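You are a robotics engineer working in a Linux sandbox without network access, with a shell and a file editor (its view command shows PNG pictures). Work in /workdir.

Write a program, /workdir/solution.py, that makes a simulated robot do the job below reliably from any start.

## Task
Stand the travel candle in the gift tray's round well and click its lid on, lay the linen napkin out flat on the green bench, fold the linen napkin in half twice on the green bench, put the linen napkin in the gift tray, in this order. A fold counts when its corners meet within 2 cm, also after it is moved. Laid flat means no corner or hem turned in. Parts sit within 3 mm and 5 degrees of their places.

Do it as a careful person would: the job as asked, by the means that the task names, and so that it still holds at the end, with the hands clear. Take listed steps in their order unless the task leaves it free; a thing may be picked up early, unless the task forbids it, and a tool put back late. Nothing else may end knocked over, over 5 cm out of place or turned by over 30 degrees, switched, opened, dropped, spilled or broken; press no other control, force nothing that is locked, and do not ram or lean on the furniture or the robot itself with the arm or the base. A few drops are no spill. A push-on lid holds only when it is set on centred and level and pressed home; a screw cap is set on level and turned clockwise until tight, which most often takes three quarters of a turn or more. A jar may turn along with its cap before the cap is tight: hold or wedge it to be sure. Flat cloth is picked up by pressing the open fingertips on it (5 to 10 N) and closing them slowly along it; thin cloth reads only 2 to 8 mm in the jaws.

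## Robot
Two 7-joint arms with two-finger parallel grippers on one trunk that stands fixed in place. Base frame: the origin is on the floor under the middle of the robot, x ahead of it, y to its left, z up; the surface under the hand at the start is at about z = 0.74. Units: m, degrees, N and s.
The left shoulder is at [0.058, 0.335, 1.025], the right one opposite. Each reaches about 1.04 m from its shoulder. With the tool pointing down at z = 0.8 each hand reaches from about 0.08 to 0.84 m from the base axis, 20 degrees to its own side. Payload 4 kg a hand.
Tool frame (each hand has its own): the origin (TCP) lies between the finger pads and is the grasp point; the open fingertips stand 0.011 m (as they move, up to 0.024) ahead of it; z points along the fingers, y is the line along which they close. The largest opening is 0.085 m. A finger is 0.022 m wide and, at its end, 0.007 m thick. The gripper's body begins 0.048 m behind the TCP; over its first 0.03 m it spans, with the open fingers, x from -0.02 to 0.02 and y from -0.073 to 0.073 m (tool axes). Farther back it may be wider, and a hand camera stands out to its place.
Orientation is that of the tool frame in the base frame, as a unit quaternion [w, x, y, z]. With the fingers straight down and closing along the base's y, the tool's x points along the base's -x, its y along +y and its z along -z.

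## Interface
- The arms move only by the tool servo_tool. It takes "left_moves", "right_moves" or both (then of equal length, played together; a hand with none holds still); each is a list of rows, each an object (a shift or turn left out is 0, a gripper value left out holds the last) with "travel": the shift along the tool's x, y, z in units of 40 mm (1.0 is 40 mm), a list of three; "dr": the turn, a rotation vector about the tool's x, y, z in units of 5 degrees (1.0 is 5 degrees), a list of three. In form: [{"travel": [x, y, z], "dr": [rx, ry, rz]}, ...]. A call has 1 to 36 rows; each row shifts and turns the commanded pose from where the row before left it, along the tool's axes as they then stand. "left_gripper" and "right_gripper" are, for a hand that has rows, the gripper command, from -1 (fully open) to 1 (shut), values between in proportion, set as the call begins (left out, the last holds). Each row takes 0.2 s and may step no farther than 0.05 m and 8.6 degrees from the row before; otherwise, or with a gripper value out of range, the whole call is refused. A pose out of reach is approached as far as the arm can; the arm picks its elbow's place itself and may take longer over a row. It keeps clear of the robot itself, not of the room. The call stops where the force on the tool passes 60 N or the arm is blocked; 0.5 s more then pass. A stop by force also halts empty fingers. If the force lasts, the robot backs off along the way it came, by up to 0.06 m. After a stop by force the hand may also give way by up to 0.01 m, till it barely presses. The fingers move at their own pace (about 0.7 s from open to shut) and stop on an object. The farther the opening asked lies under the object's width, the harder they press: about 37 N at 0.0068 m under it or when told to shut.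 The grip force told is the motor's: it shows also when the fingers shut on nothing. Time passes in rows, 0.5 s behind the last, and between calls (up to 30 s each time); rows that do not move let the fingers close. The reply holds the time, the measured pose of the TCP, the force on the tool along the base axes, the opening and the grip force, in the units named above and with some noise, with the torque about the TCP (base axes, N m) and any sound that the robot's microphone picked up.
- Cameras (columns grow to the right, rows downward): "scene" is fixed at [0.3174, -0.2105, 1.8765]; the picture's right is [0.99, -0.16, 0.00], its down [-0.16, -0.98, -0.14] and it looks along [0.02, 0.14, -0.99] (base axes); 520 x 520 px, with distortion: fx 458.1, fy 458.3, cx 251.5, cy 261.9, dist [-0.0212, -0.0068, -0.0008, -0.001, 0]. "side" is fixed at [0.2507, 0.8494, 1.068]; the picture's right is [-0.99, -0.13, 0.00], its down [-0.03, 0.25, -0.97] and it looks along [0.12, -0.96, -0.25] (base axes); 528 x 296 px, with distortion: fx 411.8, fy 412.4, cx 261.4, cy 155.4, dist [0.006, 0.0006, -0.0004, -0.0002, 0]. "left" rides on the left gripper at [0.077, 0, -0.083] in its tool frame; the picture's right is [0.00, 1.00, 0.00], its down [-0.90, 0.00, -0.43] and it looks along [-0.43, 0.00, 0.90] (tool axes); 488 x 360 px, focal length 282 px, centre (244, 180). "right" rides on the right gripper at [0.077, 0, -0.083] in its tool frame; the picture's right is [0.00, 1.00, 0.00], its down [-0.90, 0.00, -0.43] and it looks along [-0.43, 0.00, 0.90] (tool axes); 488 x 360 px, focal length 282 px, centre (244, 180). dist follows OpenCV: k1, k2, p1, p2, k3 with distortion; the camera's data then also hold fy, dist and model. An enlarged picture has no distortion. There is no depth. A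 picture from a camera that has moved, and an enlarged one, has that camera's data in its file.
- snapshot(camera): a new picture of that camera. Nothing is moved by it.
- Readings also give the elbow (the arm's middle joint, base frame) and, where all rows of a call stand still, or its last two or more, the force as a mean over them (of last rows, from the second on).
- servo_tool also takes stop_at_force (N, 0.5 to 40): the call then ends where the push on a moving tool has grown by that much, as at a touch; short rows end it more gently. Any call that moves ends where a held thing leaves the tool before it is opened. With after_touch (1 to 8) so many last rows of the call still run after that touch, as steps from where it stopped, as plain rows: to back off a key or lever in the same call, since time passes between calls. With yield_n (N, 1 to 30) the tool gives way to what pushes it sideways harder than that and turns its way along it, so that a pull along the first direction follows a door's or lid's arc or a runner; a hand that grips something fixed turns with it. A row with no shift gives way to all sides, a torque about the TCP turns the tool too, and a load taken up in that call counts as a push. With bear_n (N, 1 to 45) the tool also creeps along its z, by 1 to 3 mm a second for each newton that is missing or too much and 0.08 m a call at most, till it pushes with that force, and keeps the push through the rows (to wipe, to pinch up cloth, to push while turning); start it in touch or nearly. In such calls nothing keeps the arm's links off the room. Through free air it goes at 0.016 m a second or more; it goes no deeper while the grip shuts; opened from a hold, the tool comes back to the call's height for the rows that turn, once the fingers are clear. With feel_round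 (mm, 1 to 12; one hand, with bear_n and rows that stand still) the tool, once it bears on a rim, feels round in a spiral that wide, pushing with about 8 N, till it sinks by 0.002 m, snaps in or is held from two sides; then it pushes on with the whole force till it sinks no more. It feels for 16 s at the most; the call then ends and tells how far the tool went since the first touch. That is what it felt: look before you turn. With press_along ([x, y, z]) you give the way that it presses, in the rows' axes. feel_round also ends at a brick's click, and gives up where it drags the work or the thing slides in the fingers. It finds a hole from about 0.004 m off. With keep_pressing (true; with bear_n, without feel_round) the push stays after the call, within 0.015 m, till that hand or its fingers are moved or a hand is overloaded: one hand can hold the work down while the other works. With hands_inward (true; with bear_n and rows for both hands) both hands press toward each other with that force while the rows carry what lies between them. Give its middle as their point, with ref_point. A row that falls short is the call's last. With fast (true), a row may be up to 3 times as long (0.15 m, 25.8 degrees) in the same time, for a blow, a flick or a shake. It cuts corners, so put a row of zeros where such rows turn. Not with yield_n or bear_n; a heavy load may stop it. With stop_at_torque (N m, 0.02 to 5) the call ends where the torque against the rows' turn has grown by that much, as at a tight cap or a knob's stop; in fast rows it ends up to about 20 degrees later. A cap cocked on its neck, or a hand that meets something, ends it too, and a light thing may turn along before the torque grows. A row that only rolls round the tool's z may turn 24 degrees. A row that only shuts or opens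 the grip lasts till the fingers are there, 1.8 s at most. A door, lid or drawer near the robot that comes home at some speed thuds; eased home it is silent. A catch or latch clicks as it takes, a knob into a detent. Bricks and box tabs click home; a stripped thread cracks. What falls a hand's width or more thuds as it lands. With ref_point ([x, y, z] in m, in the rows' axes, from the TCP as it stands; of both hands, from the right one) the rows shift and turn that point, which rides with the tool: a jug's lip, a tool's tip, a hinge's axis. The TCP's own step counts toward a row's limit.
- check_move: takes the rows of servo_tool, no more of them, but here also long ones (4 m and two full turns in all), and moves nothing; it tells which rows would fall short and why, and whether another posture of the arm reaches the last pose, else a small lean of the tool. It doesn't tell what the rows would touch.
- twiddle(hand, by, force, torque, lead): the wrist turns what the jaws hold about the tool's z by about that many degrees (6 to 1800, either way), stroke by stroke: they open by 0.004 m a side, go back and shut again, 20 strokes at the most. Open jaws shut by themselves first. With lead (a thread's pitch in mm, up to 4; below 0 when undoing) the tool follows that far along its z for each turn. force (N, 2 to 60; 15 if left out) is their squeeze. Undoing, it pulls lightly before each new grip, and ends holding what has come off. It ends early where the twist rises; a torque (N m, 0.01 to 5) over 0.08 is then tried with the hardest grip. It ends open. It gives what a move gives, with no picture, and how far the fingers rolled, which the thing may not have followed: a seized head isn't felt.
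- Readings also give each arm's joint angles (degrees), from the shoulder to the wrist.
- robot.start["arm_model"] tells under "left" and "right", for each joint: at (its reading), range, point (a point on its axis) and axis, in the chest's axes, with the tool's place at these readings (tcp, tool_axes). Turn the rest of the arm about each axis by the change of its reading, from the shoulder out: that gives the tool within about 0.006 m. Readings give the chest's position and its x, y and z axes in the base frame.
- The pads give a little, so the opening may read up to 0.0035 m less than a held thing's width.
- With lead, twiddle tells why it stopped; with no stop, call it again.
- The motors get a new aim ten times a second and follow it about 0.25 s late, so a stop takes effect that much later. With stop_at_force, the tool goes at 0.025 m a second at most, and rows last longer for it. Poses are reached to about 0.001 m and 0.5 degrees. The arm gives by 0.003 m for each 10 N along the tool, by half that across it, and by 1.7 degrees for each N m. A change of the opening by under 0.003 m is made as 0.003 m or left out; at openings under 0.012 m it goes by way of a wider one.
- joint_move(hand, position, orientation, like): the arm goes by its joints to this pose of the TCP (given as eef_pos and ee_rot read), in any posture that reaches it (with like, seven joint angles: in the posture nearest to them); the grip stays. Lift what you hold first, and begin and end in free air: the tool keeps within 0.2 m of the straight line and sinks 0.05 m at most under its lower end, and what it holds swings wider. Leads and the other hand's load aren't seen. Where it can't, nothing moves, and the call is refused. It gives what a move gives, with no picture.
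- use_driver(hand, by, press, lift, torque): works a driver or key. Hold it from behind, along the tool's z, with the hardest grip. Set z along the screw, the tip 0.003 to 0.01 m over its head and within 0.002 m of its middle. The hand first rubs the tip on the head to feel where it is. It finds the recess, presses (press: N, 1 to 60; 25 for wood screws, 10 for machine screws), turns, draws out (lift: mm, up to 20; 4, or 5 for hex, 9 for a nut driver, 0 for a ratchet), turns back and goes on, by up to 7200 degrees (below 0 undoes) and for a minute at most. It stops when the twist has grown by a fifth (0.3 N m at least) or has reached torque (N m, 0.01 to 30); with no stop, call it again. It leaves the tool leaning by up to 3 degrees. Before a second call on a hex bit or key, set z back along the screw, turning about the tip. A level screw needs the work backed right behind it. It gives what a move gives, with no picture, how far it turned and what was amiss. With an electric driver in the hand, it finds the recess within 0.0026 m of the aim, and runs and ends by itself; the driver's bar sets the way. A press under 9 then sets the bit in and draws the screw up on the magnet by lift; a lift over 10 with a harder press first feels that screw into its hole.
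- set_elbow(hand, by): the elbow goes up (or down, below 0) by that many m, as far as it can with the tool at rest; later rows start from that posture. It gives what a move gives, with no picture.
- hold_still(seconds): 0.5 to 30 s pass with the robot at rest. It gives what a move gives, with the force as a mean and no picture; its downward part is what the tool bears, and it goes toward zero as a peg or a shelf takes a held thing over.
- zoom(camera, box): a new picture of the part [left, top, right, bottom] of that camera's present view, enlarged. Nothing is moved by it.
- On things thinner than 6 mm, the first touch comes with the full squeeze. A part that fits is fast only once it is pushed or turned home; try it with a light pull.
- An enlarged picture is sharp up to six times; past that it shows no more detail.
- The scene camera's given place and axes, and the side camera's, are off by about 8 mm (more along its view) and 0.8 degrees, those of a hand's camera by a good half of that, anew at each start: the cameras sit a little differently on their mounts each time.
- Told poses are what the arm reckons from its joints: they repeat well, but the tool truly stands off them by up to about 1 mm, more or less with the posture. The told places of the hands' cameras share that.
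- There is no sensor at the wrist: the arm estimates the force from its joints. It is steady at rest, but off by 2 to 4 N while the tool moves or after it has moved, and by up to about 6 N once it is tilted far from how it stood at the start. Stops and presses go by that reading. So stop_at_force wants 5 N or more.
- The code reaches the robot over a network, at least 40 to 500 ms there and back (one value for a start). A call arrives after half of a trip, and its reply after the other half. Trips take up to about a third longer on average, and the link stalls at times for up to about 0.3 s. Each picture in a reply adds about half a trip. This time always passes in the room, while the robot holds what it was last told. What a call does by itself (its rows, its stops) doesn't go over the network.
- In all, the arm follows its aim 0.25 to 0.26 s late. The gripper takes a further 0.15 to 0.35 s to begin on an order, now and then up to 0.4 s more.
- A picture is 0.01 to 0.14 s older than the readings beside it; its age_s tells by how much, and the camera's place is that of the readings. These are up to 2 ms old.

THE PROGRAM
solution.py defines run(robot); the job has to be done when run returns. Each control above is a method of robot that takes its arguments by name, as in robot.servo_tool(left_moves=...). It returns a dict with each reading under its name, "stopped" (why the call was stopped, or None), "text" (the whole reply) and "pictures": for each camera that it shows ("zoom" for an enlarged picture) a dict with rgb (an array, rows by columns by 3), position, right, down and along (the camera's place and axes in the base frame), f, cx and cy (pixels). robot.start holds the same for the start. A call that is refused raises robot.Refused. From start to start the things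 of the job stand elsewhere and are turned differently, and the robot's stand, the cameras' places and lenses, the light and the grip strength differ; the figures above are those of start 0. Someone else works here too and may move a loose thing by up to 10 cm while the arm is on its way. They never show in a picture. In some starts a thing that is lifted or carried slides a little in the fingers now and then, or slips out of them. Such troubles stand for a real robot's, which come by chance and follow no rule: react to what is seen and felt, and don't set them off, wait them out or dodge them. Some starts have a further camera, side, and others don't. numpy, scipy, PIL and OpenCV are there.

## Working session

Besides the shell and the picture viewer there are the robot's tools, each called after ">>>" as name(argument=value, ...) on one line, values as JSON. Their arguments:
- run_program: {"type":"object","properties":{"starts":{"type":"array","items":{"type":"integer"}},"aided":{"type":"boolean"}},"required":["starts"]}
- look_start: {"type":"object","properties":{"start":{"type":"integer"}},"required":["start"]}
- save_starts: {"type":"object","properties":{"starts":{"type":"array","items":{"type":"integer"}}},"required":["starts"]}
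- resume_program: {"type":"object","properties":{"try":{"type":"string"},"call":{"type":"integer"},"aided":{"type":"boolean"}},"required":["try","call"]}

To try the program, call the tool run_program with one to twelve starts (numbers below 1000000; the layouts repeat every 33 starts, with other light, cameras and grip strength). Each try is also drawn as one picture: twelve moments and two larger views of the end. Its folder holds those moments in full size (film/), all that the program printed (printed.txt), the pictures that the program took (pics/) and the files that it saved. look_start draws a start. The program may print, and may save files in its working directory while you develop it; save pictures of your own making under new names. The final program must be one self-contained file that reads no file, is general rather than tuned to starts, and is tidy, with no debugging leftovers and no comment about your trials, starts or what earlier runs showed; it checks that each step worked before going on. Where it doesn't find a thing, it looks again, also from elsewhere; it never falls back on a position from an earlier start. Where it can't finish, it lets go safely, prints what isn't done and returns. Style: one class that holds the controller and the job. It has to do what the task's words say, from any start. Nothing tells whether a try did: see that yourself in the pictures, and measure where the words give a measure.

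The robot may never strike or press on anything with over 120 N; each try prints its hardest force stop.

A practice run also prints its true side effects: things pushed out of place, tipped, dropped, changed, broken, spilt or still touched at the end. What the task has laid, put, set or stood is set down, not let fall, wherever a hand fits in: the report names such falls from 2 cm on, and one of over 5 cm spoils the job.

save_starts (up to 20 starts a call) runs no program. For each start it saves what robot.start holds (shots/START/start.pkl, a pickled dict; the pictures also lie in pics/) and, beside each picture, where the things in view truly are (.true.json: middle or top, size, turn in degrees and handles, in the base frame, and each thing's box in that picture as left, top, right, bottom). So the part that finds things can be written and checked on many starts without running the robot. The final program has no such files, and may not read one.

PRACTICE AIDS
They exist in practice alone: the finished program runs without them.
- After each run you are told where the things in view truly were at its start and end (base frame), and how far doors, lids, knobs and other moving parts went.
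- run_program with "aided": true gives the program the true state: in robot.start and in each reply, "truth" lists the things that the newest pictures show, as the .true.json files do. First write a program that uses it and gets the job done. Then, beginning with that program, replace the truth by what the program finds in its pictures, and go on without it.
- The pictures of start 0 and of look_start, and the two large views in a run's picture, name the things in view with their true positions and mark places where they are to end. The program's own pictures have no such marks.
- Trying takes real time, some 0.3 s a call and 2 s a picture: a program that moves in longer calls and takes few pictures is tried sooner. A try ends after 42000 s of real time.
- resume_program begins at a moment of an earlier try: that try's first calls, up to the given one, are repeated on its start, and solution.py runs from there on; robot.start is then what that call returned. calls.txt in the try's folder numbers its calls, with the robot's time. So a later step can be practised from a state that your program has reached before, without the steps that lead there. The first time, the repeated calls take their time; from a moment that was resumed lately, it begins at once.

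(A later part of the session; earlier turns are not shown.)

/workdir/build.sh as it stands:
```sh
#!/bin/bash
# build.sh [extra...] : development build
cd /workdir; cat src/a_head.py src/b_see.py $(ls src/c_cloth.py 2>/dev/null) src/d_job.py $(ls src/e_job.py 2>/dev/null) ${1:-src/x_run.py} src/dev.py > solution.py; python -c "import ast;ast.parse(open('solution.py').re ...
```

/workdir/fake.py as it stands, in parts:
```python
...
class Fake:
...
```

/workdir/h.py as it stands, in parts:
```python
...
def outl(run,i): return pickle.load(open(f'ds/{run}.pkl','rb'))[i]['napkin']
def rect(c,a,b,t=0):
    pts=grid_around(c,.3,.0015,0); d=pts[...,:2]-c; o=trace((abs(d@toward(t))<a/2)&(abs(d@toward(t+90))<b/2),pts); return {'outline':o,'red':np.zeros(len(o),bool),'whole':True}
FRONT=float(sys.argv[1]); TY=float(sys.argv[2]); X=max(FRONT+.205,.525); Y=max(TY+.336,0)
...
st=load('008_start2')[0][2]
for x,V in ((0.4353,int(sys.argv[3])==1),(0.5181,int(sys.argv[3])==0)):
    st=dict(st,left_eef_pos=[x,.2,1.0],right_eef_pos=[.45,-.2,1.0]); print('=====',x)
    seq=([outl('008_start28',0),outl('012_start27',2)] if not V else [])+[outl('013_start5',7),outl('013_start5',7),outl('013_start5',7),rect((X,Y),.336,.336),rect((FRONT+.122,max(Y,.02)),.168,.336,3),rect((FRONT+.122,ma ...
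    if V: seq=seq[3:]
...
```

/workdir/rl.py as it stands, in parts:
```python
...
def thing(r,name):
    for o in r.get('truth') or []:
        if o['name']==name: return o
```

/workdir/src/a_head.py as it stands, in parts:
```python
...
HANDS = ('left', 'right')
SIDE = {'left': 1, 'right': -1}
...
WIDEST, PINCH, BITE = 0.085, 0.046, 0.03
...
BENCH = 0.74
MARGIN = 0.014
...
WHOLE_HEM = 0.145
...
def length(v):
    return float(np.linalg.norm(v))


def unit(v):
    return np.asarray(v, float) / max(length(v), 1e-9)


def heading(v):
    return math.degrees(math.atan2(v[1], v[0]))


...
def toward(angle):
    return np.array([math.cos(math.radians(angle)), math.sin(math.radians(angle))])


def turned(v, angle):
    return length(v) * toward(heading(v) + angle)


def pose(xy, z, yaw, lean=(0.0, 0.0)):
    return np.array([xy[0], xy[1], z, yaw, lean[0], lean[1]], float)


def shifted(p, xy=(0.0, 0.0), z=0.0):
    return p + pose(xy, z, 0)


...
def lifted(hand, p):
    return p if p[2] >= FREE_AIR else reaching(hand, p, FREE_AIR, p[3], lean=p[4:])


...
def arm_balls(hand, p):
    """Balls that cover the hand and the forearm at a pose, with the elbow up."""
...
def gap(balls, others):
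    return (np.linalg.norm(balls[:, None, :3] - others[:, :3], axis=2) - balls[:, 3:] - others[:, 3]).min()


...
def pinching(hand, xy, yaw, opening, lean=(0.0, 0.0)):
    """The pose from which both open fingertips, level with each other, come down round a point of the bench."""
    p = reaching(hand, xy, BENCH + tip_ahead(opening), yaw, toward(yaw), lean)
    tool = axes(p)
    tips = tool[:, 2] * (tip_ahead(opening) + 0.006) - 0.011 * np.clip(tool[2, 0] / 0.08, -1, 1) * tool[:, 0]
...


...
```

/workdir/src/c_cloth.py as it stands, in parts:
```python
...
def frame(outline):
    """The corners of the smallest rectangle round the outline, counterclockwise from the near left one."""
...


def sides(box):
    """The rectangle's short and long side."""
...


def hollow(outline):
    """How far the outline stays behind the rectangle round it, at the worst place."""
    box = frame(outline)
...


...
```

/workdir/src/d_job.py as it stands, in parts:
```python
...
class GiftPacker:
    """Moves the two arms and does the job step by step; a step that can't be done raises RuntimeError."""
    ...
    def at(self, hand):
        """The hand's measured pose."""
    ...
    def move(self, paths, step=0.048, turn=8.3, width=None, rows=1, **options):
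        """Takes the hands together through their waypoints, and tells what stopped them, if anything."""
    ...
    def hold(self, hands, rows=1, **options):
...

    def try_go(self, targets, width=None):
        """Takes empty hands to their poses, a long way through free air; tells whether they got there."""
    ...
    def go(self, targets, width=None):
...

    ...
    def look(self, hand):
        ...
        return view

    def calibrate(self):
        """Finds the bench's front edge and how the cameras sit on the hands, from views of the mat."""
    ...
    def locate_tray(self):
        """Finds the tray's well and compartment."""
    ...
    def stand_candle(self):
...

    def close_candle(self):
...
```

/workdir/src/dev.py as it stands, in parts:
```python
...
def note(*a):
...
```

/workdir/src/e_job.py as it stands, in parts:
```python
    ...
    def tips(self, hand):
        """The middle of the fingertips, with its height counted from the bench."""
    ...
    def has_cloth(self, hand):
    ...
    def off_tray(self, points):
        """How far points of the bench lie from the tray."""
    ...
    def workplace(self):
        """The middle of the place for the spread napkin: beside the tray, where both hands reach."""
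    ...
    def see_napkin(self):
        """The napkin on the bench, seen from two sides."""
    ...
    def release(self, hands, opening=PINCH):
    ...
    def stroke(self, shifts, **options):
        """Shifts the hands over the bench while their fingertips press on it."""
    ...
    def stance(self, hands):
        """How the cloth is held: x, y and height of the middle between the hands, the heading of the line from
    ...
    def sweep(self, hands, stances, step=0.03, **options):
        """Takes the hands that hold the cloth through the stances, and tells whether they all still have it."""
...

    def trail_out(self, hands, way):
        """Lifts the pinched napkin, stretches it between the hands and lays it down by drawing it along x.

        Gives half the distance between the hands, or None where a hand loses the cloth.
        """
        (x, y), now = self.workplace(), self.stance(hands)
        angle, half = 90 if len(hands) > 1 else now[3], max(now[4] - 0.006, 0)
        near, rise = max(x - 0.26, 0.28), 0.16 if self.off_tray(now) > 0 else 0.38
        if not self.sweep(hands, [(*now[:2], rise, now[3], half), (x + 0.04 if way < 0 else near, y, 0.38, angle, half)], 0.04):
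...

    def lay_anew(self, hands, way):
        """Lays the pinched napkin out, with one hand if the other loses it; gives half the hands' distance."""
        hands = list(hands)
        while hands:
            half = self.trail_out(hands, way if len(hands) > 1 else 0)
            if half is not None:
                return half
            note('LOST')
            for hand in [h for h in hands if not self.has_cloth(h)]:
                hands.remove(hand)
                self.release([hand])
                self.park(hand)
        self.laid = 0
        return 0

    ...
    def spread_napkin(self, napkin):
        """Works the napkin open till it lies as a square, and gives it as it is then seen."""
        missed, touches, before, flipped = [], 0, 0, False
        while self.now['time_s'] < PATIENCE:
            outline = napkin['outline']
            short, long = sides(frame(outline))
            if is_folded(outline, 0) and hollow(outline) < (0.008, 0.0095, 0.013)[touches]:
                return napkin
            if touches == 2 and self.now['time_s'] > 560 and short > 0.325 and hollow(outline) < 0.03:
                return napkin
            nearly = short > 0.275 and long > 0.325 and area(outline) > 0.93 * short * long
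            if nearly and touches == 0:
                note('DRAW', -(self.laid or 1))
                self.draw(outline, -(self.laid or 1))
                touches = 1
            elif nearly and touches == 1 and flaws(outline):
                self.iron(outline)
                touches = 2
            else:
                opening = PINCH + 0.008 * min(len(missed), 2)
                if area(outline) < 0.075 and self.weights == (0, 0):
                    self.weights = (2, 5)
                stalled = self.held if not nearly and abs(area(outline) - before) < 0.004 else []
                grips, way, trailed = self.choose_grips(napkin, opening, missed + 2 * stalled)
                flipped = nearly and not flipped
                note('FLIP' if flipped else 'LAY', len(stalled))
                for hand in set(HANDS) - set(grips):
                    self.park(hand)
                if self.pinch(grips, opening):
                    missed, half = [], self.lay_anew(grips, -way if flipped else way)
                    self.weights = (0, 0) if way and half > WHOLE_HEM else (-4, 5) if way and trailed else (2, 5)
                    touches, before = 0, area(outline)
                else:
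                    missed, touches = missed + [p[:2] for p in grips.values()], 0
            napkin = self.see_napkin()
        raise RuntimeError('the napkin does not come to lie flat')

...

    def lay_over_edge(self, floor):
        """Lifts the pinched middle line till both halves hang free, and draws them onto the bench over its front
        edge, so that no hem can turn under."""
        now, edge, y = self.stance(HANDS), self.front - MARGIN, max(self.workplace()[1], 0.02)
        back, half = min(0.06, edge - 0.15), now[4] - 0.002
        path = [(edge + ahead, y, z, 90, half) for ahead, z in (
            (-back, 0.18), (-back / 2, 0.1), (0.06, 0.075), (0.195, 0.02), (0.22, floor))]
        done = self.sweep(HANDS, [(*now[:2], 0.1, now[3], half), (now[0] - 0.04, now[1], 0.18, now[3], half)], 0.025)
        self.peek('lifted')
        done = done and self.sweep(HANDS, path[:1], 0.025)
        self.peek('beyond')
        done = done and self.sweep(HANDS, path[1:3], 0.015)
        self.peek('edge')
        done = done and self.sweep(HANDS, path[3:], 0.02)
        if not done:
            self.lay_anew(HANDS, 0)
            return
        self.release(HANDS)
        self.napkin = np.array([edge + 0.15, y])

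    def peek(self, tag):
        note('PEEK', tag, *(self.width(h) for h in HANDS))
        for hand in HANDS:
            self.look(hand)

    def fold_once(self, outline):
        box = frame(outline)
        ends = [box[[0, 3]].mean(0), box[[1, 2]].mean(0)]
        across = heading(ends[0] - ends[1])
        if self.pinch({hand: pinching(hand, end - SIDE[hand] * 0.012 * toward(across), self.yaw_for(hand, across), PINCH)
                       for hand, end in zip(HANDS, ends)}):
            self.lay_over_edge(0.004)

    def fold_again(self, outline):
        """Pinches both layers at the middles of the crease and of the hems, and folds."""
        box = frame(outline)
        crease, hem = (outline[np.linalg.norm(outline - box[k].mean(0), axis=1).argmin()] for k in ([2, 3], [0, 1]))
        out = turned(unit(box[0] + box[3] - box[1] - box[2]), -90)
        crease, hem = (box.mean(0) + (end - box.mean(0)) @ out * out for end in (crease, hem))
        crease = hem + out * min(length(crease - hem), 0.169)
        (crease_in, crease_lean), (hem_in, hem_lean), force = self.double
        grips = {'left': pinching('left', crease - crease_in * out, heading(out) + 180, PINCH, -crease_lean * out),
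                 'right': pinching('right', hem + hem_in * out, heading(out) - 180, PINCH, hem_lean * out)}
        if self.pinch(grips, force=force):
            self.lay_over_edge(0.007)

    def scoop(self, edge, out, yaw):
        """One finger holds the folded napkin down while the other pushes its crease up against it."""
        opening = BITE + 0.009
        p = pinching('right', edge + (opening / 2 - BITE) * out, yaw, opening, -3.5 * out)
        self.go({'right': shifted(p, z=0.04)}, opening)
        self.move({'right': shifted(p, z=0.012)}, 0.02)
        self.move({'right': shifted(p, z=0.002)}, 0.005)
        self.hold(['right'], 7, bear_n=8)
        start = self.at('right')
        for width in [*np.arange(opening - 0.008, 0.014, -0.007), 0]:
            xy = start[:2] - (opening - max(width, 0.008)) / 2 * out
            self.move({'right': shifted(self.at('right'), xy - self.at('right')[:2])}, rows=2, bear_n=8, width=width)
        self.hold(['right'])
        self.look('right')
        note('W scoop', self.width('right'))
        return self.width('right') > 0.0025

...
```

View /workdir/v/m.png

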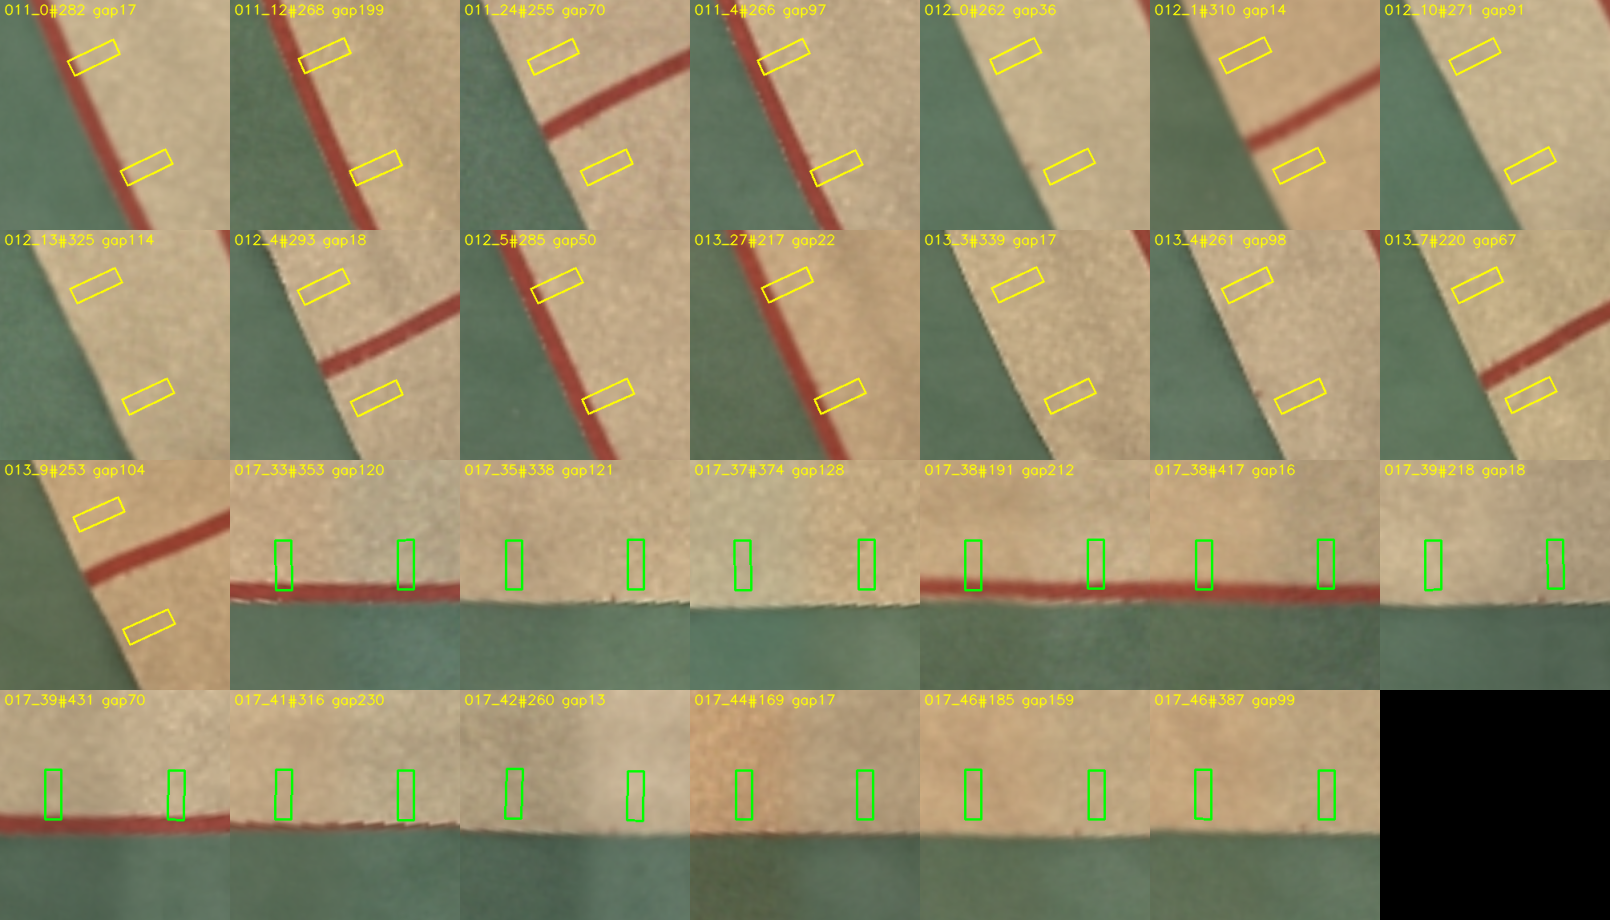

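```bash
cd /workdir && python - <<'E'
p='src/e_job.py'; s=open(p).read()
a=s.index("    def trail_out(self"); b=s.index("    def lay_anew")
s=s[:a]+'''    def over_edge(self, hanging, end):
        """The way (x, height) that lowers cloth of this length beyond the bench's front edge and draws it onto
        the bench from there, so that no hem can turn under."""
        edge = self.front - MARGIN
        back = min(0.06, edge - 0.15)
        return [(edge - back, hanging + 0.03), (edge - back / 2, 0.65 * hanging), (edge + 0.37 * hanging, 0.47 * hanging),
                (min(edge + hanging + 0.04, end - 0.025), 0.03)]

    def trail_out(self, hands, way):
        """Lifts the pinched napkin, stretches it between the hands and lays it down by drawing it along x.

        Gives half the distance between the hands, or None where a hand loses the cloth.
        """
        (x, y), now = self.workplace(), self.stance(hands)
        angle, half = 90 if len(hands) > 1 else now[3], max(now[4] - 0.006, 0)
        near, rise = max(x - 0.26, 0.28), 0.16 if self.off_tray(now) > 0 else 0.38
        if not self.sweep(hands, [(*now[:2], rise, now[3], half), (x + 0.04 if way < 0 else near, y, 0.38, angle, half)], 0.04):
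            return None
        if len(hands) > 1:
            now = self.stance(hands)
            if not self.sweep(hands, [(*now[:4], 0.24)], 0.002 if now[4] > 0.12 else 0.003, stop_at_force=5):
                return None
            half = self.stance(hands)[4] - 0.003
            note('half', half)
        y += max(half - 0.165, 0)
        neat = way and half < 0.175
        way, height = way if neat else 1, 0.325 if neat and half > WHOLE_HEM else 0.41
        end = x + (0.14 * way + 0.02 if neat else 0.2 if len(hands) > 1 else 0.25)
        start = end + 0.39 if way < 0 else near
        path = [(start, height), (start + 0.12 * way, min(height - 0.04, 0.33)), (end - 0.02 * way, 0.033), (end + 0.01 * way, 0.025)]
        if neat and way > 0:
            path = self.over_edge(max(height - 0.03, 0.33), end) + path[-1:]
        path = [(at, y, z, angle, half) for at, z in path]
        if not (self.sweep(hands, path[:1], 0.035) and self.sweep(hands, path[1:])):
            return None
        self.sweep(hands, [(end, y, 0.002 if neat else 0.012, angle, half)], 0.006)
        if neat:
            self.hold(hands, 4, bear_n=6)
            self.stroke(dict.fromkeys(hands, (0.012 * way, 0)), width=PINCH)
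            self.stroke({hand: (0.018 * way, SIDE[hand] * 0.004) for hand in hands})
        self.held = [self.tips(hand)[:2] - [0.02 * way, 0] for hand in hands]
        self.release(hands)
        self.napkin, self.laid = np.array([x + 0.02 + 0.02 * way, y]), way
        return half

'''+s[b:]
s=s.replace("""                flipped = nearly and not flipped
                note('FLIP' if flipped else 'LAY', len(stalled))
""","""                note('FLIP' if way < 0 else 'LAY', len(stalled))
""")
s=s.replace("self.lay_anew(grips, -way if flipped else way)","self.lay_anew(grips, abs(way))")
s=s.replace("missed, touches, before, flipped = [], 0, 0, False","missed, touches, before = [], 0, 0")
s=s.replace("if touches == 2 and self.now['time_s'] > 560 and short > 0.325 and hollow(outline) < 0.03:","if touches and self.now['time_s'] > LOOSE and short > 0.328 and hollow(outline) < 0.04:")
a=s.index("    def lay_over_edge"); b=s.index("    def peek")
s=s[:a]+'''    def lay_over_edge(self, floor, end):
        """Lifts the pinched middle line till both halves hang free, and lays them down with the crease at x = end."""
        now, y = self.stance(HANDS), max(self.workplace()[1], 0.02)
        half = now[4] - 0.002
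        path = [(x, y, z, 90, half) for x, z in self.over_edge(0.155, end) + [(end, floor)]]
        done = self.sweep(HANDS, [(*now[:2], 0.1, now[3], half), (now[0] - 0.04, now[1], 0.18, now[3], half)], 0.025)
        self.peek('lifted')
        if done and self.sweep(HANDS, path[:1], 0.025) and self.sweep(HANDS, path[1:], 0.018):
            self.release(HANDS)
            self.napkin = np.array([end - 0.07, y])
        else:
            self.lay_anew(HANDS, 0)

'''+s[b:]
s=s.replace("self.lay_over_edge(0.004)","self.lay_over_edge(0.004, max(self.front + 0.206, 0.54))")
s=s.replace("self.lay_over_edge(0.007)","self.lay_over_edge(0.007, self.front + 0.206)")
s=s.replace("""        for hand in HANDS:
            self.look(hand)

    def fold_once""","""        self.look('right')

    def fold_once""")
open(p,'w').write(s)
E
cat > src/x_cloth9.py <<'E'


PATIENCE, LOOSE = 1150, 400
# name: ridge lift, force, opening, steps, hem_in, hem_lean
VARIANTS = [('P16', 0, 16, .046, 1, .006, 12), ('D35', .035, 4, .046, 1, .010, 15), ('W80', 0, 8, .080, 4, .006, 12),
            ('FLAT', 0, 8, .046, 1, .016, 0), ('D60', .06, 0, .046, 1, .016, 20), ('P30', 0, 30, .046, 1, .006, 12),
            ('SOFT', 0, 4.5, .046, 5, .006, 12), ('W66', 0, 18, .066, 2, .006, 12)]


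def corners(job):
    t = job.robot.thing('linen napkin')
    return np.array(t['own_corners']) if t else np.zeros((4, 3))


def side_look(job, xy):
    p = job.robot.start['pictures'].get('side')
    if p:
        d = (np.array([*xy, 0.78]) - p['position']) @ np.array([p['right'], p['down'], p['along']]).T
        u, v = d[:2] / d[2] * p['f'] + [p['cx'], p['cy']]
        with contextlib.suppress(job.robot.Refused):
            job.robot.zoom(camera='side', box=[int(max(u - 80, 0)), int(max(v - 45, 0)), int(min(u + 80, 528)), int(min(v + 45, 296))])


def close_on(job, grips, opening, force, steps):
    if force:
        job.move({h: shifted(p, z=0.006) for h, p in grips.items()}, 0.02)
        job.move(grips, 0.006)
        job.hold(grips, 6 + int(force / 8), bear_n=force)
        for w in np.linspace(opening, 0, steps + 1)[1:]:
            job.hold(grips, 2, bear_n=force, width=w if w > 0.013 else 0)
            if w <= 0.013:
                break
    else:
        job.move({h: shifted(p, z=0.006) for h, p in grips.items()}, 0.01)
        job.hold(grips, 2, width=0)
    job.hold(grips)


def trial(job, outline, variant):
    name, ridge, force, opening, steps, hem_in, hem_lean = variant
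    box = frame(outline)
    crease, hem = (outline[np.linalg.norm(outline - box[k].mean(0), axis=1).argmin()] for k in ([2, 3], [0, 1]))
    out = turned(unit(box[0] + box[3] - box[1] - box[2]), -90)
    crease, hem = (box.mean(0) + (end - box.mean(0)) @ out * out for end in (crease, hem))
    crease = hem + out * min(length(crease - hem), 0.169)
    grips = {'left': pinching('left', crease - 0.013 * out, heading(out) + 180, opening, -(9 if hem_lean else 16) * out),
             'right': pinching('right', hem + hem_in * out, heading(out) - 180, opening, hem_lean * out)}
    before = corners(job)
    job.go({h: shifted(p, z=0.05) for h, p in grips.items()}, opening)
    if ridge:
        close_on(job, {'left': grips['left']}, opening, 8, 1)
        back = 0.155 - math.sqrt(0.155 ** 2 - (ridge + 0.02) ** 2)
        job.move({'left': shifted(job.at('left'), -back * out, ridge)}, 0.012)
        note('RIDGE')
        job.look('right')
        side_look(job, box.mean(0))
        close_on(job, {'right': grips['right']}, opening, force, 1)
    else:
        close_on(job, grips, opening, force, steps)
    job.look('right')
    closed = corners(job)
    widths = [(round(job.width(h) * 1e3, 1), round(job.now[h + '_grasp_force'])) for h in HANDS]
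    lift = 0.073 - opening / 2
    job.move({h: shifted(p, -SIDE[h] * 0.002 * out, lift + (0.01 if ridge and h == 'right' else 0)) for h, p in grips.items()}, 0.015)
    job.look('right')
    side_look(job, box.mean(0))
    up = corners(job)
    across = turned(out, 90)
    sign = np.sign((before[:, :2] - box.mean(0)) @ across)
    order = np.argsort(-sign, kind='stable')
    note('TRY', name, widths, *[np.round((-(c - before)[:, :2] @ across * sign * 1e3)[order]).astype(int) for c in (closed, up)],
         'x', np.round(((up - before)[:, :2] @ out * 1e3)[order]).astype(int), order)
    job.move({h: shifted(p, z=0.02) for h, p in grips.items()}, 0.02)
    job.release(HANDS, opening)


def rehang(job, outline):
    opening, grips, outs = BITE + 0.009, {}, {}
    for h in HANDS:
        k = (outline @ [1.3, SIDE[h]]).argmax() - SIDE[h] * 24
        a, b = np.take(outline, [k - 12, k + 12], 0, mode='wrap')
        outs[h] = toward(np.clip(heading(turned(b - a, -90)), -35, 35))
        yaw = SIDE[h] * 270 + heading(outs[h])
        yaw = SIDE[h] * min(SIDE[h] * yaw, 292)
        outs[h] = toward(yaw - SIDE[h] * 270)
        grips[h] = pinching(h, outline[k % len(outline)] + (opening / 2 - BITE) * outs[h], yaw, opening, -3.5 * outs[h] + 6 * toward(yaw))
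    if gap(*[arm_balls(h, grips[h]) for h in HANDS]) < 0 or not job.try_go({h: shifted(p, z=0.05) for h, p in grips.items()}, opening):
        note('MISS rehang')
        return
    job.move({h: shifted(p, z=0.012) for h, p in grips.items()}, 0.02)
    job.move({h: shifted(p, z=0.002) for h, p in grips.items()}, 0.005)
    job.hold(HANDS, 7, bear_n=8)
    start = {h: job.at(h) for h in HANDS}
    for width in [*np.arange(opening - 0.008, 0.014, -0.007), 0]:
        job.move({h: shifted(job.at(h), start[h][:2] - (opening - max(width, 0.008)) / 2 * outs[h] - job.at(h)[:2]) for h in HANDS},
                 rows=2, bear_n=8, width=width)
    job.hold(HANDS)
    note('W scoop', *(job.width(h) for h in HANDS))
    if not all(job.has_cloth(h) for h in HANDS):
        job.release(HANDS, 0.03)
        return
    now, y, end = job.stance(HANDS), max(job.workplace()[1], 0.02), max(job.front + 0.206, 0.54) - 0.01
    job.move({h: pose(job.at(h), BENCH + 0.12, SIDE[h] * 270, job.at(h)[4:]) for h in HANDS}, 0.025)
    ok = job.sweep(HANDS, [(now[0] - 0.08, y, 0.2, 90, max(now[4], 0.115))], 0.025)
    ok = ok and job.sweep(HANDS, [(*job.stance(HANDS)[:4], 0.15)], 0.003, stop_at_force=5)
    half = job.stance(HANDS)[4] - 0.003
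    path = [(x, y, z, 90, half) for x, z in job.over_edge(0.155, end) + [(end, 0.005)]]
    if ok and job.sweep(HANDS, path[:1], 0.03) and job.sweep(HANDS, path[1:], 0.022):
        job.hold(HANDS, 4, bear_n=5)
        for width in (0.016, 0.03):
            job.move({h: shifted(job.at(h), ((width - job.width(h)) / 2, 0)) for h in HANDS}, rows=2, bear_n=5, width=width)
        job.move({h: lifted(h, job.at(h)) for h in HANDS})
        job.napkin = np.array([end - 0.07, y])
    else:
        job.lay_anew(HANDS, 0)


def run(robot):
    job = GiftPacker(robot)
    count = int(robot.start['left_eef_pos'][0] * 1e4)
    job.calibrate()
    note('mount', job.mount, 'front', job.front)
    job.locate_tray()
    job.stand_candle()
    job.close_candle()
    robot.parts = False
    note('VARIANT', count % 8, job.front, 'tray', job.tray, job.tray_axis)
    job.napkin, hangs = job.workplace() + [0.1, 0.3], 9
    while job.now['time_s'] < PATIENCE:
        napkin = job.see_napkin()
        outline = napkin['outline']
        short, long = sides(frame(outline))
        if hangs and hangs < 9 and 0.15 < short < 0.188 and 0.325 < long < 0.35 and hollow(outline) < 0.03:
            trial(job, outline, VARIANTS[count % 8])
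            count, hangs = count + 1, 0
        elif hangs < 2:
            rehang(job, outline)
            hangs += 1
        else:
            job.laid = 0
            napkin = job.spread_napkin(napkin)
            note('FLAT ')
            job.laid, job.weights = 0, (2, 5)
            job.fold_once(napkin['outline'])
            hangs = 1
E
./build.sh src/x_cloth9.py && cat > h9.py <<'E'
s=open('/workdir/h.py').read()
a=s.index("for x,V in")
exec(s[:a])
Fake.thing=lambda s,n:None; Fake.zoom=lambda s,**k:None
V=int(sys.argv[3]); st=dict(st,left_eef_pos=[.44,.2,1.0],right_eef_pos=[.45,-.2,1.0])
E=max(FRONT+.206,.54); YY=max(Y,.02)
seq=[outl('013_start5',7),outl('013_start5',7),outl('013_start5',7),rect((X,Y),.336,.336)]+[rect((E-.07,YY),.168,.336,2),rect((E-.07,YY),.17,.19,0)]*8
try: G['_run'](Fake(st))
except IndexError: print('end')
E
python h9.py .208 -.385 1 2>&1 | cut -c1-170 | awk 'NR>30 && NR<135'; python h9.py .458 -.335 1 2>&1 | grep -E "gap -|Error|Trace|end|line |MISS" | cut -c1-170
```

```text
{'left': 1, 'right': 1} [ 0.691  0.136  0.767 93.032  0.    -0.   ] [   0.706   -0.136    0.767 -266.968    0.      -0.   ] gap 0.123
{'left': 6, 'right': 6, 'bear_n': 8} [ 0.691  0.136  0.767 93.032  0.    -0.   ] [   0.706   -0.136    0.767 -266.968    0.      -0.   ] gap 0.123
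{'left': 2, 'right': 2, 'bear_n': 8, 'leftG': 1.0, 'rightG': 1.0} [ 0.691  0.136  0.767 93.032  0.    -0.   ] [   0.706   -0.136    0.767 -266.968    0.      -0.   ] gap 
{'left': 1, 'right': 1} [ 0.691  0.136  0.767 93.032  0.    -0.   ] [   0.706   -0.136    0.767 -266.968    0.      -0.   ] gap 0.123
    W 0.004 0.004
{'left': 16, 'right': 16} [ 0.282  0.131  1.144 89.911 -5.526  0.   ] [   0.282   -0.131    1.144 -270.089   -5.526   -0.   ] gap 0.112
{'left': 36, 'right': 36, 'stop_at_force': 5} [ 0.282  0.156  1.145 89.911 -5.524  0.   ] [   0.282   -0.156    1.145 -270.089   -5.524    0.   ] gap 0.163
{'left': 19, 'right': 19, 'stop_at_force': 5} [ 0.282  0.17   1.145 89.911 -5.524  0.   ] [   0.282   -0.17     1.145 -270.089   -5.524    0.   ] gap 0.190
    half 0.1674
{'left': 4, 'right': 4} [  0.162   0.17    1.121  89.911 -29.474   0.   ] [   0.162   -0.165    1.121 -270.089  -29.474    0.   ] gap 0.184
{'left': 24, 'right': 24} [ 0.695  0.17   0.79  89.911  0.     0.   ] [   0.695   -0.165    0.79  -270.089    0.       0.   ] gap 0.184
{'left': 5, 'right': 5} [ 0.685  0.17   0.766 89.911  0.     0.   ] [   0.685   -0.165    0.766 -270.089    0.       0.   ] gap 0.184
{'left': 4, 'right': 4, 'bear_n': 6} [ 0.685  0.17   0.766 89.911  0.     0.   ] [   0.685   -0.165    0.766 -270.089    0.       0.   ] gap 0.184
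{'left': 4, 'right': 4, 'bear_n': 6, 'leftG': -0.08, 'rightG': -0.08} [ 0.697  0.17   0.766 89.911  0.     0.   ] [   0.697   -0.165    0.766 -270.089    0.       0.   ] 
{'left': 4, 'right': 4, 'bear_n': 6} [ 0.715  0.174  0.766 89.911  0.     0.   ] [   0.715   -0.169    0.766 -270.089    0.       0.   ] gap 0.192
{'left': 1, 'right': 1, 'leftG': -0.08, 'rightG': -0.08} [ 0.715  0.174  0.766 89.911  0.     0.   ] [   0.715   -0.169    0.766 -270.089    0.       0.   ] gap 0.192
{'left': 3, 'right': 3} [ 0.715  0.174  0.89  89.911  0.     0.   ] [   0.715   -0.169    0.89  -270.089    0.       0.   ] gap 0.192
    FLAT 
{'left': 2, 'right': 2, 'leftG': -0.08, 'rightG': -0.08} [  0.524   0.154   0.807 270.      0.      0.   ] [   0.524   -0.156    0.807 -270.       0.      -0.   ] gap 0.1
{'left': 2, 'right': 2} [  0.524   0.154   0.773 270.      0.      0.   ] [   0.524   -0.156    0.773 -270.       0.      -0.   ] gap 0.186
{'left': 1, 'right': 1} [  0.524   0.154   0.767 270.      0.      0.   ] [   0.524   -0.156    0.767 -270.       0.      -0.   ] gap 0.186
{'left': 6, 'right': 6, 'bear_n': 8} [  0.524   0.154   0.767 270.      0.      0.   ] [   0.524   -0.156    0.767 -270.       0.      -0.   ] gap 0.186
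{'left': 2, 'right': 2, 'bear_n': 8, 'leftG': 1.0, 'rightG': 1.0} [  0.524   0.154   0.767 270.      0.      0.   ] [   0.524   -0.156    0.767 -270.       0.      -0.   
{'left': 1, 'right': 1} [  0.524   0.154   0.767 270.      0.      0.   ] [   0.524   -0.156    0.767 -270.       0.      -0.   ] gap 0.186
    W 0.004 0.004
{'left': 8, 'right': 8} [  0.484   0.152   0.944 270.      0.      0.   ] [   0.484   -0.154    0.944 -270.       0.      -0.   ] gap 0.182
    PEEK lifted 0.004 0.004
{'left': 13, 'right': 13} [  0.162   0.173   0.946 270.    -29.474  -0.   ] [   0.162   -0.133    0.946 -270.     -29.474   -0.   ] gap 0.182
{'left': 26, 'right': 26} [  0.54    0.173   0.768 270.     -0.     -0.   ] [   0.54    -0.133    0.768 -270.      -0.       0.   ] gap 0.182
{'left': 1, 'right': 1, 'leftG': -0.08, 'rightG': -0.08} [  0.54    0.173   0.768 270.     -0.     -0.   ] [   0.54    -0.133    0.768 -270.      -0.       0.   ] gap 0.1
{'left': 3, 'right': 3} [  0.54    0.173   0.89  270.     -0.     -0.   ] [   0.54    -0.133    0.89  -270.      -0.       0.   ] gap 0.182
{'left': 2, 'right': 2, 'leftG': -0.08, 'rightG': -0.08} [  0.533   0.022   0.818 182.003  -8.994  -0.315] [   0.398    0.017    0.819 -177.997   11.993    0.419] gap 0.0
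{'left': 3, 'right': 3} [  0.533   0.022   0.774 182.003  -8.994  -0.315] [   0.398    0.017    0.775 -177.997   11.993    0.419] gap 0.028
{'left': 1, 'right': 1} [  0.533   0.022   0.768 182.003  -8.994  -0.315] [   0.398    0.017    0.769 -177.997   11.993    0.419] gap 0.028
{'left': 8, 'right': 8, 'bear_n': 16} [  0.533   0.022   0.768 182.003  -8.994  -0.315] [   0.398    0.017    0.769 -177.997   11.993    0.419] gap 0.028
{'left': 2, 'right': 2, 'bear_n': 16, 'leftG': 1.0, 'rightG': 1.0} [  0.533   0.022   0.768 182.003  -8.994  -0.315] [   0.398    0.017    0.769 -177.997   11.993    0.41
{'left': 1, 'right': 1} [  0.533   0.022   0.768 182.003  -8.994  -0.315] [   0.398    0.017    0.769 -177.997   11.993    0.419] gap 0.028
{'left': 4, 'right': 4} [  0.531   0.022   0.818 182.003  -8.994  -0.315] [   0.4      0.018    0.819 -177.997   11.993    0.419] gap 0.024
    TRY P16 [(4.0, 0), (4.0, 0)] [0, 0, 0, 0] [0, 0, 0, 0] x [0, 0, 0, 0] [0, 1, 2, 3]
{'left': 2, 'right': 2} [  0.533   0.022   0.788 182.003  -8.994  -0.315] [   0.398    0.017    0.789 -177.997   11.993    0.419] gap 0.028
{'left': 1, 'right': 1, 'leftG': -0.08, 'rightG': -0.08} [  0.533   0.022   0.788 182.003  -8.994  -0.315] [   0.398    0.017    0.789 -177.997   11.993    0.419] gap 0.0
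{'left': 3, 'right': 3} [  0.533   0.022   0.89  182.003  -8.994  -0.315] [   0.398    0.017    0.89  -177.997   11.993    0.419] gap 0.028
{'left': 2, 'right': 2, 'leftG': 0.08, 'rightG': 0.08} [  0.545   0.082   0.819 270.     -3.5    -6.   ] [   0.545   -0.042    0.819 -270.      -3.5      6.   ] gap 0.057
{'left': 2, 'right': 2} [  0.545   0.082   0.781 270.     -3.5    -6.   ] [   0.545   -0.042    0.781 -270.      -3.5      6.   ] gap 0.057
{'left': 2, 'right': 2} [  0.545   0.082   0.771 270.     -3.5    -6.   ] [   0.545   -0.042    0.771 -270.      -3.5      6.   ] gap 0.057
{'left': 7, 'right': 7, 'bear_n': 8} [  0.545   0.082   0.771 270.     -3.5    -6.   ] [   0.545   -0.042    0.771 -270.      -3.5      6.   ] gap 0.057
{'left': 2, 'right': 2, 'bear_n': 8, 'leftG': 0.27, 'rightG': 0.27} [  0.541   0.082   0.771 270.     -3.5    -6.   ] [   0.541   -0.042    0.771 -270.      -3.5      6. 
{'left': 2, 'right': 2, 'bear_n': 8, 'leftG': 0.44, 'rightG': 0.44} [  0.538   0.082   0.771 270.     -3.5    -6.   ] [   0.538   -0.042    0.771 -270.      -3.5      6. 
{'left': 2, 'right': 2, 'bear_n': 8, 'leftG': 0.6, 'rightG': 0.6} [  0.534   0.082   0.771 270.     -3.5    -6.   ] [   0.534   -0.042    0.771 -270.      -3.5      6.   
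{'left': 2, 'right': 2, 'bear_n': 8, 'leftG': 1.0, 'rightG': 1.0} [  0.53    0.082   0.771 270.     -3.5    -6.   ] [   0.53    -0.042    0.771 -270.      -3.5      6.   
{'left': 1, 'right': 1} [  0.53    0.082   0.771 270.     -3.5    -6.   ] [   0.53    -0.042    0.771 -270.      -3.5      6.   ] gap 0.057
    W scoop 0.004 0.004
{'left': 4, 'right': 4} [  0.53    0.082   0.86  270.     -3.5    -6.   ] [   0.53    -0.042    0.86  -270.      -3.5      6.   ] gap 0.057
{'left': 6, 'right': 6} [  0.448   0.135   0.964 270.      0.      0.   ] [   0.448   -0.095    0.964 -270.      -0.      -0.   ] gap 0.106
{'left': 12, 'right': 12, 'stop_at_force': 5} [  0.448   0.15    0.965 270.      0.      0.   ] [   0.448   -0.11     0.965 -270.      -0.      -0.   ] gap 0.135
{'left': 10, 'right': 10} [  0.162   0.147   0.946 270.    -29.474  -0.   ] [   0.162   -0.107    0.946 -270.     -29.474   -0.   ] gap 0.129
{'left': 21, 'right': 21} [  0.53    0.147   0.77  270.      0.     -0.   ] [   0.53    -0.107    0.77  -270.       0.      -0.   ] gap 0.129
{'left': 4, 'right': 4, 'bear_n': 5} [  0.53    0.147   0.77  270.      0.     -0.   ] [   0.53    -0.107    0.77  -270.       0.      -0.   ] gap 0.129
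{'left': 2, 'right': 2, 'bear_n': 5, 'leftG': 0.62, 'rightG': 0.62} [  0.536   0.147   0.77  270.      0.     -0.   ] [   0.536   -0.107    0.77  -270.       0.      -0. 
{'left': 2, 'right': 2, 'bear_n': 5, 'leftG': 0.29, 'rightG': 0.29} [  0.543   0.147   0.77  270.      0.     -0.   ] [   0.543   -0.107    0.77  -270.       0.      -0. 
{'left': 3, 'right': 3} [  0.543   0.147   0.89  270.      0.     -0.   ] [   0.543   -0.107    0.89  -270.       0.      -0.   ] gap 0.129
{'left': 2, 'right': 2, 'leftG': -0.08, 'rightG': -0.08} [  0.533   0.022   0.818 182.003  -8.994  -0.315] [   0.401    0.018    0.819 -177.997   14.991    0.524] gap 0.0
{'left': 3} [  0.533   0.022   0.774 182.003  -8.994  -0.315] gap 0.038
{'left': 1} [  0.533   0.022   0.768 182.003  -8.994  -0.315] gap 0.038
{'left': 7, 'bear_n': 8} [  0.533   0.022   0.768 182.003  -8.994  -0.315] gap 0.038
{'left': 2, 'bear_n': 8, 'leftG': 1.0} [  0.533   0.022   0.768 182.003  -8.994  -0.315] gap 0.038
{'left': 1} [  0.533   0.022   0.768 182.003  -8.994  -0.315] gap 0.038
{'left': 4} [  0.523   0.022   0.803 182.003  -8.994  -0.315] gap 0.025
    RIDGE
{'right': 3} [   0.401    0.018    0.775 -177.997   14.991    0.524] gap 0.024
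{'right': 1} [   0.401    0.018    0.769 -177.997   14.991    0.524] gap 0.025
{'right': 6, 'bear_n': 4} [   0.401    0.018    0.769 -177.997   14.991    0.524] gap 0.025
{'right': 2, 'bear_n': 4, 'rightG': 1.0} [   0.401    0.018    0.769 -177.997   14.991    0.524] gap 0.025
{'right': 1} [   0.401    0.018    0.769 -177.997   14.991    0.524] gap 0.025
{'left': 5, 'right': 5} [  0.531   0.022   0.818 182.003  -8.994  -0.315] [   0.403    0.018    0.829 -177.997   14.991    0.524] gap 0.029
    TRY D35 [(4.0, 0), (4.0, 0)] [0, 0, 0, 0] [0, 0, 0, 0] x [0, 0, 0, 0] [0, 1, 2, 3]
{'left': 3, 'right': 3} [  0.533   0.022   0.788 182.003  -8.994  -0.315] [   0.401    0.018    0.789 -177.997   14.991    0.524] gap 0.032
{'left': 1, 'right': 1, 'leftG': -0.08, 'rightG': -0.08} [  0.533   0.022   0.788 182.003  -8.994  -0.315] [   0.401    0.018    0.789 -177.997   14.991    0.524] gap 0.0
{'left': 3, 'right': 3} [  0.533   0.022   0.89  182.003  -8.994  -0.315] [   0.401    0.018    0.89  -177.997   14.991    0.524] gap 0.032
{'left': 2, 'right': 2, 'leftG': 0.08, 'rightG': 0.08} [  0.545   0.082   0.819 270.     -3.5    -6.   ] [   0.545   -0.042    0.819 -270.      -3.5      6.   ] gap 0.057
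{'left': 2, 'right': 2} [  0.545   0.082   0.781 270.     -3.5    -6.   ] [   0.545   -0.042    0.781 -270.      -3.5      6.   ] gap 0.057
{'left': 2, 'right': 2} [  0.545   0.082   0.771 270.     -3.5    -6.   ] [   0.545   -0.042    0.771 -270.      -3.5      6.   ] gap 0.057
{'left': 7, 'right': 7, 'bear_n': 8} [  0.545   0.082   0.771 270.     -3.5    -6.   ] [   0.545   -0.042    0.771 -270.      -3.5      6.   ] gap 0.057
{'left': 2, 'right': 2, 'bear_n': 8, 'leftG': 0.27, 'rightG': 0.27} [  0.541   0.082   0.771 270.     -3.5    -6.   ] [   0.541   -0.042    0.771 -270.      -3.5      6. 
{'left': 2, 'right': 2, 'bear_n': 8, 'leftG': 0.44, 'rightG': 0.44} [  0.538   0.082   0.771 270.     -3.5    -6.   ] [   0.538   -0.042    0.771 -270.      -3.5      6. 
{'left': 2, 'right': 2, 'bear_n': 8, 'leftG': 0.6, 'rightG': 0.6} [  0.534   0.082   0.771 270.     -3.5    -6.   ] [   0.534   -0.042    0.771 -270.      -3.5      6.   
{'left': 2, 'right': 2, 'bear_n': 8, 'leftG': 1.0, 'rightG': 1.0} [  0.53    0.082   0.771 270.     -3.5    -6.   ] [   0.53    -0.042    0.771 -270.      -3.5      6.   
{'left': 1, 'right': 1} [  0.53    0.082   0.771 270.     -3.5    -6.   ] [   0.53    -0.042    0.771 -270.      -3.5      6.   ] gap 0.057
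    W scoop 0.004 0.004
{'left': 4, 'right': 4} [  0.53    0.082   0.86  270.     -3.5    -6.   ] [   0.53    -0.042    0.86  -270.      -3.5      6.   ] gap 0.057
{'left': 6, 'right': 6} [  0.448   0.135   0.964 270.      0.      0.   ] [   0.448   -0.095    0.964 -270.      -0.      -0.   ] gap 0.106
{'left': 12, 'right': 12, 'stop_at_force': 5} [  0.448   0.15    0.965 270.      0.      0.   ] [   0.448   -0.11     0.965 -270.      -0.      -0.   ] gap 0.135
{'left': 10, 'right': 10} [  0.162   0.147   0.946 270.    -29.474  -0.   ] [   0.162   -0.107    0.946 -270.     -29.474   -0.   ] gap 0.129
{'left': 21, 'right': 21} [  0.53    0.147   0.77  270.      0.     -0.   ] [   0.53    -0.107    0.77  -270.       0.      -0.   ] gap 0.129
{'left': 4, 'right': 4, 'bear_n': 5} [  0.53    0.147   0.77  270.      0.     -0.   ] [   0.53    -0.107    0.77  -270.       0.      -0.   ] gap 0.129
{'left': 2, 'right': 2, 'bear_n': 5, 'leftG': 0.62, 'rightG': 0.62} [  0.536   0.147   0.77  270.      0.     -0.   ] [   0.536   -0.107    0.77  -270.       0.      -0. 
{'left': 2, 'right': 2, 'bear_n': 5, 'leftG': 0.29, 'rightG': 0.29} [  0.543   0.147   0.77  270.      0.     -0.   ] [   0.543   -0.107    0.77  -270.       0.      -0. 
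{'left': 3, 'right': 3} [  0.543   0.147   0.89  270.      0.     -0.   ] [   0.543   -0.107    0.89  -270.       0.      -0.   ] gap 0.129
{'left': 2, 'right': 2, 'leftG': -0.88, 'rightG': -0.88} [  0.532   0.022   0.81  182.003  -8.994  -0.315] [   0.4      0.018    0.81  -177.997   11.993    0.419] gap 0.0
{'left': 3, 'right': 3} [  0.532   0.022   0.766 182.003  -8.994  -0.315] [   0.4      0.018    0.766 -177.997   11.993    0.419] gap 0.025
{'left': 1, 'right': 1} [  0.532   0.022   0.76  182.003  -8.994  -0.315] [   0.4      0.018    0.76  -177.997   11.993    0.419] gap 0.025
{'left': 7, 'right': 7, 'bear_n': 8} [  0.532   0.022   0.76  182.003  -8.994  -0.315] [   0.4      0.018    0.76  -177.997   11.993    0.419] gap 0.025
{'left': 2, 'right': 2, 'bear_n': 8, 'leftG': -0.41, 'rightG': -0.41} [  0.532   0.022   0.76  182.003  -8.994  -0.315] [   0.4      0.018    0.76  -177.997   11.993    0
{'left': 2, 'right': 2, 'bear_n': 8, 'leftG': 0.06, 'rightG': 0.06} [  0.532   0.022   0.76  182.003  -8.994  -0.315] [   0.4      0.018    0.76  -177.997   11.993    0.4
{'left': 2, 'right': 2, 'leftG': -0.08, 'rightG': -0.08} [  0.655   0.022   0.818 182.003  -4.997  -0.175] [   0.522    0.017    0.819 -177.997   11.993    0.419] gap -0.
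{'left': 4, 'right': 4} [  0.653   0.022   0.818 182.003  -4.997  -0.175] [   0.524    0.018    0.819 -177.997   11.993    0.419] gap -0.004
{'left': 3, 'right': 3} [  0.655   0.022   0.89  182.003  -3.225  -1.103] [   0.522    0.017    0.89  -177.997   11.993    0.419] gap -0.010
{'left': 3} [  0.655   0.022   0.774 182.003  -4.997  -0.175] gap -0.004
{'left': 1} [  0.655   0.022   0.768 182.003  -4.997  -0.175] gap -0.004
{'left': 7, 'bear_n': 8} [  0.655   0.022   0.768 182.003  -4.997  -0.175] gap -0.004
{'left': 2, 'bear_n': 8, 'leftG': 1.0} [  0.655   0.022   0.768 182.003  -4.997  -0.175] gap -0.004
{'left': 1} [  0.655   0.022   0.768 182.003  -4.997  -0.175] gap -0.004
{'left': 2, 'right': 2, 'leftG': -0.88, 'rightG': -0.88} [  0.654   0.022   0.809 182.003  -4.997  -0.175] [   0.524    0.018    0.81  -177.997   11.993    0.419] gap -0.
{'left': 3, 'right': 3} [  0.652   0.022   0.792 182.003  -4.997  -0.175] [   0.526    0.018    0.793 -177.997   11.993    0.419] gap -0.002
{'left': 3, 'right': 3} [  0.654   0.022   0.89  182.003  -3.226  -1.104] [   0.524    0.018    0.89  -177.997   11.993    0.419] gap -0.011
{'left': 2, 'right': 2, 'leftG': -0.08, 'rightG': -0.08} [  0.655   0.022   0.818 182.003  -4.997  -0.175] [   0.527    0.018    0.817 -177.997    0.       0.   ] gap -0.
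{'left': 3, 'right': 3} [  0.655   0.022   0.774 182.003  -4.997  -0.175] [   0.527    0.018    0.773 -177.997    0.       0.   ] gap -0.035
{'left': 1, 'right': 1} [  0.655   0.022   0.768 182.003  -4.997  -0.175] [   0.527    0.018    0.767 -177.997    0.       0.   ] gap -0.034
{'left': 7, 'right': 7, 'bear_n': 8} [  0.655   0.022   0.768 182.003  -4.997  -0.175] [   0.527    0.018    0.767 -177.997    0.       0.   ] gap -0.034
{'left': 2, 'right': 2, 'bear_n': 8, 'leftG': 1.0, 'rightG': 1.0} [  0.655   0.022   0.768 182.003  -4.997  -0.175] [   0.527    0.018    0.767 -177.997    0.       0.   
{'left': 1, 'right': 1} [  0.655   0.022   0.768 182.003  -4.997  -0.175] [   0.527    0.018    0.767 -177.997    0.       0.   ] gap -0.034
{'left': 4, 'right': 4} [  0.653   0.022   0.818 182.003  -4.997  -0.175] [   0.529    0.018    0.817 -177.997    0.       0.   ] gap -0.041
{'left': 2, 'right': 2} [  0.655   0.022   0.788 182.003  -4.997  -0.175] [   0.527    0.018    0.787 -177.997    0.       0.   ] gap -0.037
{'left': 1, 'right': 1, 'leftG': -0.08, 'rightG': -0.08} [  0.655   0.022   0.788 182.003  -4.997  -0.175] [   0.527    0.018    0.787 -177.997    0.       0.   ] gap -0.
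{'left': 3, 'right': 3} [  0.655   0.022   0.89  182.003  -3.225  -1.103] [   0.527    0.018    0.89  -177.997    0.       0.   ] gap -0.041
{'left': 2, 'right': 2, 'leftG': -0.08, 'rightG': -0.08} [  0.655   0.022   0.818 182.003  -4.997  -0.175] [   0.522    0.017    0.819 -177.997   11.993    0.419] gap -0.
{'left': 4, 'right': 4} [  0.653   0.022   0.818 182.003  -4.997  -0.175] [   0.524    0.018    0.819 -177.997   11.993    0.419] gap -0.004
{'left': 3, 'right': 3} [  0.655   0.022   0.89  182.003  -3.225  -1.103] [   0.522    0.017    0.89  -177.997   11.993    0.419] gap -0.010
{'left': 2, 'right': 2, 'leftG': -0.08, 'rightG': -0.08} [  0.655   0.022   0.818 182.003  -4.997  -0.175] [   0.522    0.017    0.819 -177.997   11.993    0.419] gap -0.
{'left': 4, 'right': 4} [  0.653   0.022   0.818 182.003  -4.997  -0.175] [   0.524    0.018    0.819 -177.997   11.993    0.419] gap -0.004
{'left': 3, 'right': 3} [  0.655   0.022   0.89  182.003  -3.225  -1.103] [   0.522    0.017    0.89  -177.997   11.993    0.419] gap -0.010
{'left': 2, 'right': 2, 'leftG': -0.55, 'rightG': -0.55} [  0.655   0.022   0.814 182.003  -4.997  -0.175] [   0.523    0.018    0.814 -177.997   11.993    0.419] gap -0.
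{'left': 3, 'right': 3} [  0.653   0.022   0.804 182.003  -4.997  -0.175] [   0.525    0.018    0.804 -177.997   11.993    0.419] gap -0.003
{'left': 3, 'right': 3} [  0.655   0.022   0.89  182.003  -3.226  -1.103] [   0.523    0.018    0.89  -177.997   11.993    0.419] gap -0.010
end
```

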